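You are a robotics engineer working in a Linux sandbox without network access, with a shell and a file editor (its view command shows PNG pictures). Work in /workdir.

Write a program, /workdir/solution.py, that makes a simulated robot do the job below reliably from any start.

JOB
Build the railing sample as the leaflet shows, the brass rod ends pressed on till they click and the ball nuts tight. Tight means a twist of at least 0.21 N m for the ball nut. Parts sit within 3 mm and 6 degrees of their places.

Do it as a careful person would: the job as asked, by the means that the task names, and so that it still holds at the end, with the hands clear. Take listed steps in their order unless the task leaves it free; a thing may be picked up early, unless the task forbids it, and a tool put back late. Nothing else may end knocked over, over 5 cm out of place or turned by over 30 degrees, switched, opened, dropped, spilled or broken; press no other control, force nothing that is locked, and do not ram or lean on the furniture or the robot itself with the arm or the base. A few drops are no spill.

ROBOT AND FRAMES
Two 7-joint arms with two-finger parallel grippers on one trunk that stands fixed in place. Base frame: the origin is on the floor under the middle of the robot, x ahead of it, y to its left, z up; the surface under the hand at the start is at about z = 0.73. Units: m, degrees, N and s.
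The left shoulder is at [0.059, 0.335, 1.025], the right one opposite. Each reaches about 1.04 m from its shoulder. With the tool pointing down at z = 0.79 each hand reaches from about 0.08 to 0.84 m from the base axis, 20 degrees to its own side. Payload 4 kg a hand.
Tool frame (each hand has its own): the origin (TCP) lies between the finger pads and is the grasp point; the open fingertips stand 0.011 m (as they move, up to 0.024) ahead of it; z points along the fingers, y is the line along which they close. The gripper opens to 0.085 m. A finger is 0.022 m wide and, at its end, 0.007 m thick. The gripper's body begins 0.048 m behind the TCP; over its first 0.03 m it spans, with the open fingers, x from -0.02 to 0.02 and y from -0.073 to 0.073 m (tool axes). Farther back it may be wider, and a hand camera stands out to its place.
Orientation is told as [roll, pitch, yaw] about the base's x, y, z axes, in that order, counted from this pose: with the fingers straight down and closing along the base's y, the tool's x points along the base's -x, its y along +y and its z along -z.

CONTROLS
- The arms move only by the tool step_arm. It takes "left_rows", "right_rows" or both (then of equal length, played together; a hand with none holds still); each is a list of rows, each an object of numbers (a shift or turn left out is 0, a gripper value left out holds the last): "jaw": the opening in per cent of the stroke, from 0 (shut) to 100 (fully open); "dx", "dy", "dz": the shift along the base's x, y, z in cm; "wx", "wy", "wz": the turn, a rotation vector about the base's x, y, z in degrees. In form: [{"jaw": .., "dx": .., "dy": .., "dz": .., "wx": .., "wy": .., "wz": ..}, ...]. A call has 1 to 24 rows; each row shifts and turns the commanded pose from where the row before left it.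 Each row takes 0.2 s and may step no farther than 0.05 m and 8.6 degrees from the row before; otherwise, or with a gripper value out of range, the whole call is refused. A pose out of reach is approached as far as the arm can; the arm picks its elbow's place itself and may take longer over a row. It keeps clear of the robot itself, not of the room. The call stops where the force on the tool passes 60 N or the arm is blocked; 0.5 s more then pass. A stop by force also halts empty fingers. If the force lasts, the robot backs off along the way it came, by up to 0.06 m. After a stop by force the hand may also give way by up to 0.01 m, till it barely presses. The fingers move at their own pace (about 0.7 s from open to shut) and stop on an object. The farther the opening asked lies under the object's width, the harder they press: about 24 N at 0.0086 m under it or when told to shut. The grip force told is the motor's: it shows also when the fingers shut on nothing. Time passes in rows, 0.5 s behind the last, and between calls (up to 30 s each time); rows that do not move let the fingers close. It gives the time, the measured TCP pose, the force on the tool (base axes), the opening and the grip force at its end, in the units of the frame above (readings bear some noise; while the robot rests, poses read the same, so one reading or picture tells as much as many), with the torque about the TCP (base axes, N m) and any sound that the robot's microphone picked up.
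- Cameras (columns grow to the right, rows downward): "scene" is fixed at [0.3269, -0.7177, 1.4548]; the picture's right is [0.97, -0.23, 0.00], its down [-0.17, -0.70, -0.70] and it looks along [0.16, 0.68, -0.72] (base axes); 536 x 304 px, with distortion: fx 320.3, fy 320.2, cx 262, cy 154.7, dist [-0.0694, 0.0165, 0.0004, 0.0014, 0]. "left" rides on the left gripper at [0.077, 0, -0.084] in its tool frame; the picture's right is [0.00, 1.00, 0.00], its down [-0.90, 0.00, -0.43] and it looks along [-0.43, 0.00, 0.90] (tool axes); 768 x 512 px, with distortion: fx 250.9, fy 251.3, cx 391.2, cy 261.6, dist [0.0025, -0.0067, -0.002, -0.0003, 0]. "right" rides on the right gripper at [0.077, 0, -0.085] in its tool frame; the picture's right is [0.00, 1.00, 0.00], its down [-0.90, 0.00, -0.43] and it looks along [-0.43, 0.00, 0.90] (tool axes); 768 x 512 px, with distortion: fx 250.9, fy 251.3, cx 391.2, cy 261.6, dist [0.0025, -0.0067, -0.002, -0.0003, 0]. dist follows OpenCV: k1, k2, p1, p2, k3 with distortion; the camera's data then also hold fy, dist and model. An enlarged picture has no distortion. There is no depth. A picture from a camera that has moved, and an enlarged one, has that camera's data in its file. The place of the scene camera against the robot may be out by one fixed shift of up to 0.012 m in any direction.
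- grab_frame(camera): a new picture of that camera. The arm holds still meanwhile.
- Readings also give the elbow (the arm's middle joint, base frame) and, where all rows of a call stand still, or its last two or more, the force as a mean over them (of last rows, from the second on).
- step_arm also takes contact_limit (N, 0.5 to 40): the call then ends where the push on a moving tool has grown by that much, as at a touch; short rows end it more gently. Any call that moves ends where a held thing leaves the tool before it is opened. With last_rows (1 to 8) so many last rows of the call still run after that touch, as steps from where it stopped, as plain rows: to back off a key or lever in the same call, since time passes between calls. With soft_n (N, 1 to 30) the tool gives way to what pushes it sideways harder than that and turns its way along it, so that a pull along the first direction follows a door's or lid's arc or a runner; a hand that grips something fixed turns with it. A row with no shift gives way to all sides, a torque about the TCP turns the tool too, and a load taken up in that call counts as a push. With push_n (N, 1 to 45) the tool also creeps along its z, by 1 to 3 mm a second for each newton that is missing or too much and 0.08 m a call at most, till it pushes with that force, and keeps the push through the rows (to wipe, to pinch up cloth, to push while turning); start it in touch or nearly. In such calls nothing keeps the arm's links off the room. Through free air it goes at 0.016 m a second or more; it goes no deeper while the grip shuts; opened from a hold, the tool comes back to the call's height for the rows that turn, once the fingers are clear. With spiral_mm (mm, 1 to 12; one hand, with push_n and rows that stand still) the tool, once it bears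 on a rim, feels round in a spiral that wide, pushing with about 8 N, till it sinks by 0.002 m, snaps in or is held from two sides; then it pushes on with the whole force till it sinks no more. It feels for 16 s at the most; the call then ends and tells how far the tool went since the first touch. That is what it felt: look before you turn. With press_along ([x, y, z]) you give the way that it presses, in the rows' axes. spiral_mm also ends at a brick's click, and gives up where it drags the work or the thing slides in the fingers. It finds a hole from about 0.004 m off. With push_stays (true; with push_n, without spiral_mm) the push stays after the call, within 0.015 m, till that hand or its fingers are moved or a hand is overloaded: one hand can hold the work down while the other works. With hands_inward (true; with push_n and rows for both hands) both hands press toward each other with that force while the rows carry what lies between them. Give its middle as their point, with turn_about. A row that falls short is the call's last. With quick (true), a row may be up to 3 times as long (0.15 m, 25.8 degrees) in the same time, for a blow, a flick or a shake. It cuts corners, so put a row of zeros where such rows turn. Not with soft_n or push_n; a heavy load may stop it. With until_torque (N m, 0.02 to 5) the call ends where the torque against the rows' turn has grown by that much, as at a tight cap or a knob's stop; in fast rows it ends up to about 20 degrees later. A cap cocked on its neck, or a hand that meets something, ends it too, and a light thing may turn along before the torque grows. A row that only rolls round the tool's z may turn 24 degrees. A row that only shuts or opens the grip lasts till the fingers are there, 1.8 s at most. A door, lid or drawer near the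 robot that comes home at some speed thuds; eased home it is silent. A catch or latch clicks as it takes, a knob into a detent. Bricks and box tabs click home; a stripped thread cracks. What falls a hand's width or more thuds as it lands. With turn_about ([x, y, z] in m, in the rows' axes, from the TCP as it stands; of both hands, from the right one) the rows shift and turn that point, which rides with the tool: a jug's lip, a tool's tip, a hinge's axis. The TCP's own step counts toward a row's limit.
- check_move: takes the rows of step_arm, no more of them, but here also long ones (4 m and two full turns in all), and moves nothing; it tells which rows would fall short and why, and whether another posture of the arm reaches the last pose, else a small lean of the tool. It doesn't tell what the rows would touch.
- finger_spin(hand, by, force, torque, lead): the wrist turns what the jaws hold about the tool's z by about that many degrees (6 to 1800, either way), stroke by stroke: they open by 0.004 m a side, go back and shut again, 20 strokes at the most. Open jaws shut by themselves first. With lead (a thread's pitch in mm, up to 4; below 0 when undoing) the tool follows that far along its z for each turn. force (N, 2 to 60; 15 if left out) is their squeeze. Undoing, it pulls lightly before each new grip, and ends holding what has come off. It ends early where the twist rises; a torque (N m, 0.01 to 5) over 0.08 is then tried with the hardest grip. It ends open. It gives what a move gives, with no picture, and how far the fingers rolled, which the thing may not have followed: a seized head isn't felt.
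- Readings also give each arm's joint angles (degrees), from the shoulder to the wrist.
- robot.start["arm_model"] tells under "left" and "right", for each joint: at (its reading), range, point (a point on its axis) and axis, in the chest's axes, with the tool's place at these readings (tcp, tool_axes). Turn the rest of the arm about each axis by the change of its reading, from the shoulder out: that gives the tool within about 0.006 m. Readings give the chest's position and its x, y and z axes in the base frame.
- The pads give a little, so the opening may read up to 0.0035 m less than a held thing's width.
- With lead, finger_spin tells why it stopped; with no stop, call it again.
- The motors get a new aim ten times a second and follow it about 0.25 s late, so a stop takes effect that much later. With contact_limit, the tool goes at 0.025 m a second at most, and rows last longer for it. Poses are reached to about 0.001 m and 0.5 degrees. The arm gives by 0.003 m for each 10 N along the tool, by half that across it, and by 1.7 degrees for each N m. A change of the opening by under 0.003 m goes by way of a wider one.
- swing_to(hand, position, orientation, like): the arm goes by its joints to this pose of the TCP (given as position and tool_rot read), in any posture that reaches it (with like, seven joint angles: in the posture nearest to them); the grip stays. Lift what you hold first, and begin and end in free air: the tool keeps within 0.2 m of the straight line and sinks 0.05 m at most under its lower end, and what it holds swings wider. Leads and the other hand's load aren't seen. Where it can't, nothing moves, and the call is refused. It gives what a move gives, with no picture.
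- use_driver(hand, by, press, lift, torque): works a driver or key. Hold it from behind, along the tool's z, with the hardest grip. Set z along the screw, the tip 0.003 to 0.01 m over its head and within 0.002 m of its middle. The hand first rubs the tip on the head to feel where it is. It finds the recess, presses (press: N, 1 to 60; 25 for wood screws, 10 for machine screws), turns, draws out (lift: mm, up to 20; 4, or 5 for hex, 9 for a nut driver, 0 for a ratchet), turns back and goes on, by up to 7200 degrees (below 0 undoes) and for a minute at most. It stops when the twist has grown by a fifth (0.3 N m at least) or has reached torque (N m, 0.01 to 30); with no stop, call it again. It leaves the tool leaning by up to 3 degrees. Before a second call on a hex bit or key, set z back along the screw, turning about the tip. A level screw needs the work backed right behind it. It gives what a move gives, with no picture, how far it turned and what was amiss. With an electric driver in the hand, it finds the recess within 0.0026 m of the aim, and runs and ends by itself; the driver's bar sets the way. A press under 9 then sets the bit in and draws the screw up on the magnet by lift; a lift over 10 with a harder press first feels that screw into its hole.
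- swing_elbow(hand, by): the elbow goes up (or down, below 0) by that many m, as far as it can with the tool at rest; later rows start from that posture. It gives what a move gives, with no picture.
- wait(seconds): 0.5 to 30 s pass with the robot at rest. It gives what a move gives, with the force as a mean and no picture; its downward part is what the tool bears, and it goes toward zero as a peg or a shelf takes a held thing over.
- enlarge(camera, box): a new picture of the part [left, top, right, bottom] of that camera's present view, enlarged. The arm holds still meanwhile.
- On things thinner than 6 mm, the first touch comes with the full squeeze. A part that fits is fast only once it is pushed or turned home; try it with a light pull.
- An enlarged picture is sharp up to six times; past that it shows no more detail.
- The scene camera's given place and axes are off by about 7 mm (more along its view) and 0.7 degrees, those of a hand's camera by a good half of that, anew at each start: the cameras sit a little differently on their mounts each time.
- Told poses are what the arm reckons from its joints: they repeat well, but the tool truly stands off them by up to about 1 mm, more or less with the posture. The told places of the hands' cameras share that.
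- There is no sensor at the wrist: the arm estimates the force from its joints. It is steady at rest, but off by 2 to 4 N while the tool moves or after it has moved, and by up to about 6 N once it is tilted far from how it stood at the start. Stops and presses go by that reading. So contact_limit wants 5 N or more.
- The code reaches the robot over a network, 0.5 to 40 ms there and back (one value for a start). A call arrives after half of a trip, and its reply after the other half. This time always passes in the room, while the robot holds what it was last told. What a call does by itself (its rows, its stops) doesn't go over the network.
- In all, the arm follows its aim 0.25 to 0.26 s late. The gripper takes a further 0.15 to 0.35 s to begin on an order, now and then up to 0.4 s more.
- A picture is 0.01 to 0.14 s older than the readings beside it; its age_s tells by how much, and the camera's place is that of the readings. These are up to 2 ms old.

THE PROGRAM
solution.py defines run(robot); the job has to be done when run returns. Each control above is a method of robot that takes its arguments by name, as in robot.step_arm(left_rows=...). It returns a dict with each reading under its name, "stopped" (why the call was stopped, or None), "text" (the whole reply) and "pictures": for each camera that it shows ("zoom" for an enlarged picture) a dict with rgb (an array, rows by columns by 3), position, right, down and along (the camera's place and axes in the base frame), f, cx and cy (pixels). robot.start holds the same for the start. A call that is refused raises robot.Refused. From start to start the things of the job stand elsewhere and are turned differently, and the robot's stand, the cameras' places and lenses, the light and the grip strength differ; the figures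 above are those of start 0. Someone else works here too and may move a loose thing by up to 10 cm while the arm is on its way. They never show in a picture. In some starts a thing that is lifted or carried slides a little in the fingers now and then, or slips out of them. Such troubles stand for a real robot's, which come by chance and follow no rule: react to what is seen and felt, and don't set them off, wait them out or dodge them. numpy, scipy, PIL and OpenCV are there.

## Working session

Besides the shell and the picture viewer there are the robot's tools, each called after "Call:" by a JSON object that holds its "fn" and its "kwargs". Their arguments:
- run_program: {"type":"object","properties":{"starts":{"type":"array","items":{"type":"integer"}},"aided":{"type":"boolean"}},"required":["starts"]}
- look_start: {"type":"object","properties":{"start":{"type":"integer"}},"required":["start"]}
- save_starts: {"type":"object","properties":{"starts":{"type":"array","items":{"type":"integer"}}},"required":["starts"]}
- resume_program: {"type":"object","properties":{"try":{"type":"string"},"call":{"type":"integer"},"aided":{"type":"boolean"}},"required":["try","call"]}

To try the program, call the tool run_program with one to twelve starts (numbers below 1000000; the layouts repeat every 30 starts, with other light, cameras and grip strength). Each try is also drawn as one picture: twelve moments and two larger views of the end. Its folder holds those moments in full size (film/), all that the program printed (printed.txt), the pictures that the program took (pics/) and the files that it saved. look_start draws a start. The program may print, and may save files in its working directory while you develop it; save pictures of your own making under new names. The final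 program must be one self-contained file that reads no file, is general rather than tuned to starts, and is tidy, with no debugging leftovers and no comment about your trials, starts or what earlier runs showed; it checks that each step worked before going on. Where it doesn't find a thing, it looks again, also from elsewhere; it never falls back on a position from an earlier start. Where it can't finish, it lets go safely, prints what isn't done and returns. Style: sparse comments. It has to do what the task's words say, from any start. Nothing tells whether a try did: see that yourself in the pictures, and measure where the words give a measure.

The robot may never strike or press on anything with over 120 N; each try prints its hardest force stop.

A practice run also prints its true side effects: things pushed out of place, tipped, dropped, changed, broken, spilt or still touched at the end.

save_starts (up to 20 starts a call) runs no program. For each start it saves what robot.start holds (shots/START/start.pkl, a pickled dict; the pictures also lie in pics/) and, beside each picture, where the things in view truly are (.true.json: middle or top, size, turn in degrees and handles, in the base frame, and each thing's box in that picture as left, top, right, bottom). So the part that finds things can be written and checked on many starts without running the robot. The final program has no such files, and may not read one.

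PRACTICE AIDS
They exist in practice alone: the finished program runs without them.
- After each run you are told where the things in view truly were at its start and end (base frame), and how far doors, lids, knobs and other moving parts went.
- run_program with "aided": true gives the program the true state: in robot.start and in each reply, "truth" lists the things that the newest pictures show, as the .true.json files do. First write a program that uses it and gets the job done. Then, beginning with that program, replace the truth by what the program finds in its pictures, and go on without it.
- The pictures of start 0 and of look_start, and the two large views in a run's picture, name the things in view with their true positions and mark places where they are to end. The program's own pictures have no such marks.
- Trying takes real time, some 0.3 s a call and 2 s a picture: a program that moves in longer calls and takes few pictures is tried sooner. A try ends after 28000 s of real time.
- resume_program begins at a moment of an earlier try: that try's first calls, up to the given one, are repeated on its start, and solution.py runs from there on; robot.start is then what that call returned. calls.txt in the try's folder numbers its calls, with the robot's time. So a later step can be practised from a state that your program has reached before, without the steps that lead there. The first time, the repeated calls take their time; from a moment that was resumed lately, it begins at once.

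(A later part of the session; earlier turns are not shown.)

View /workdir/pics/m.png

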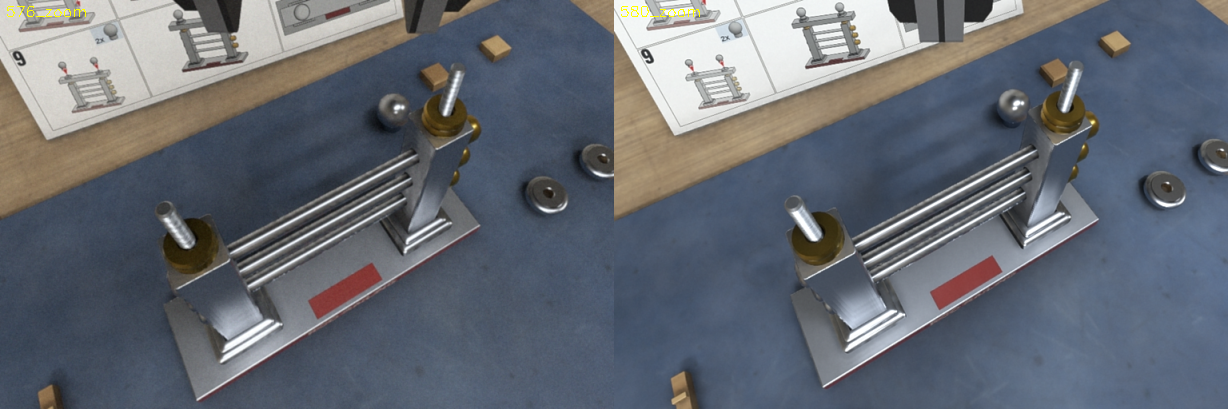

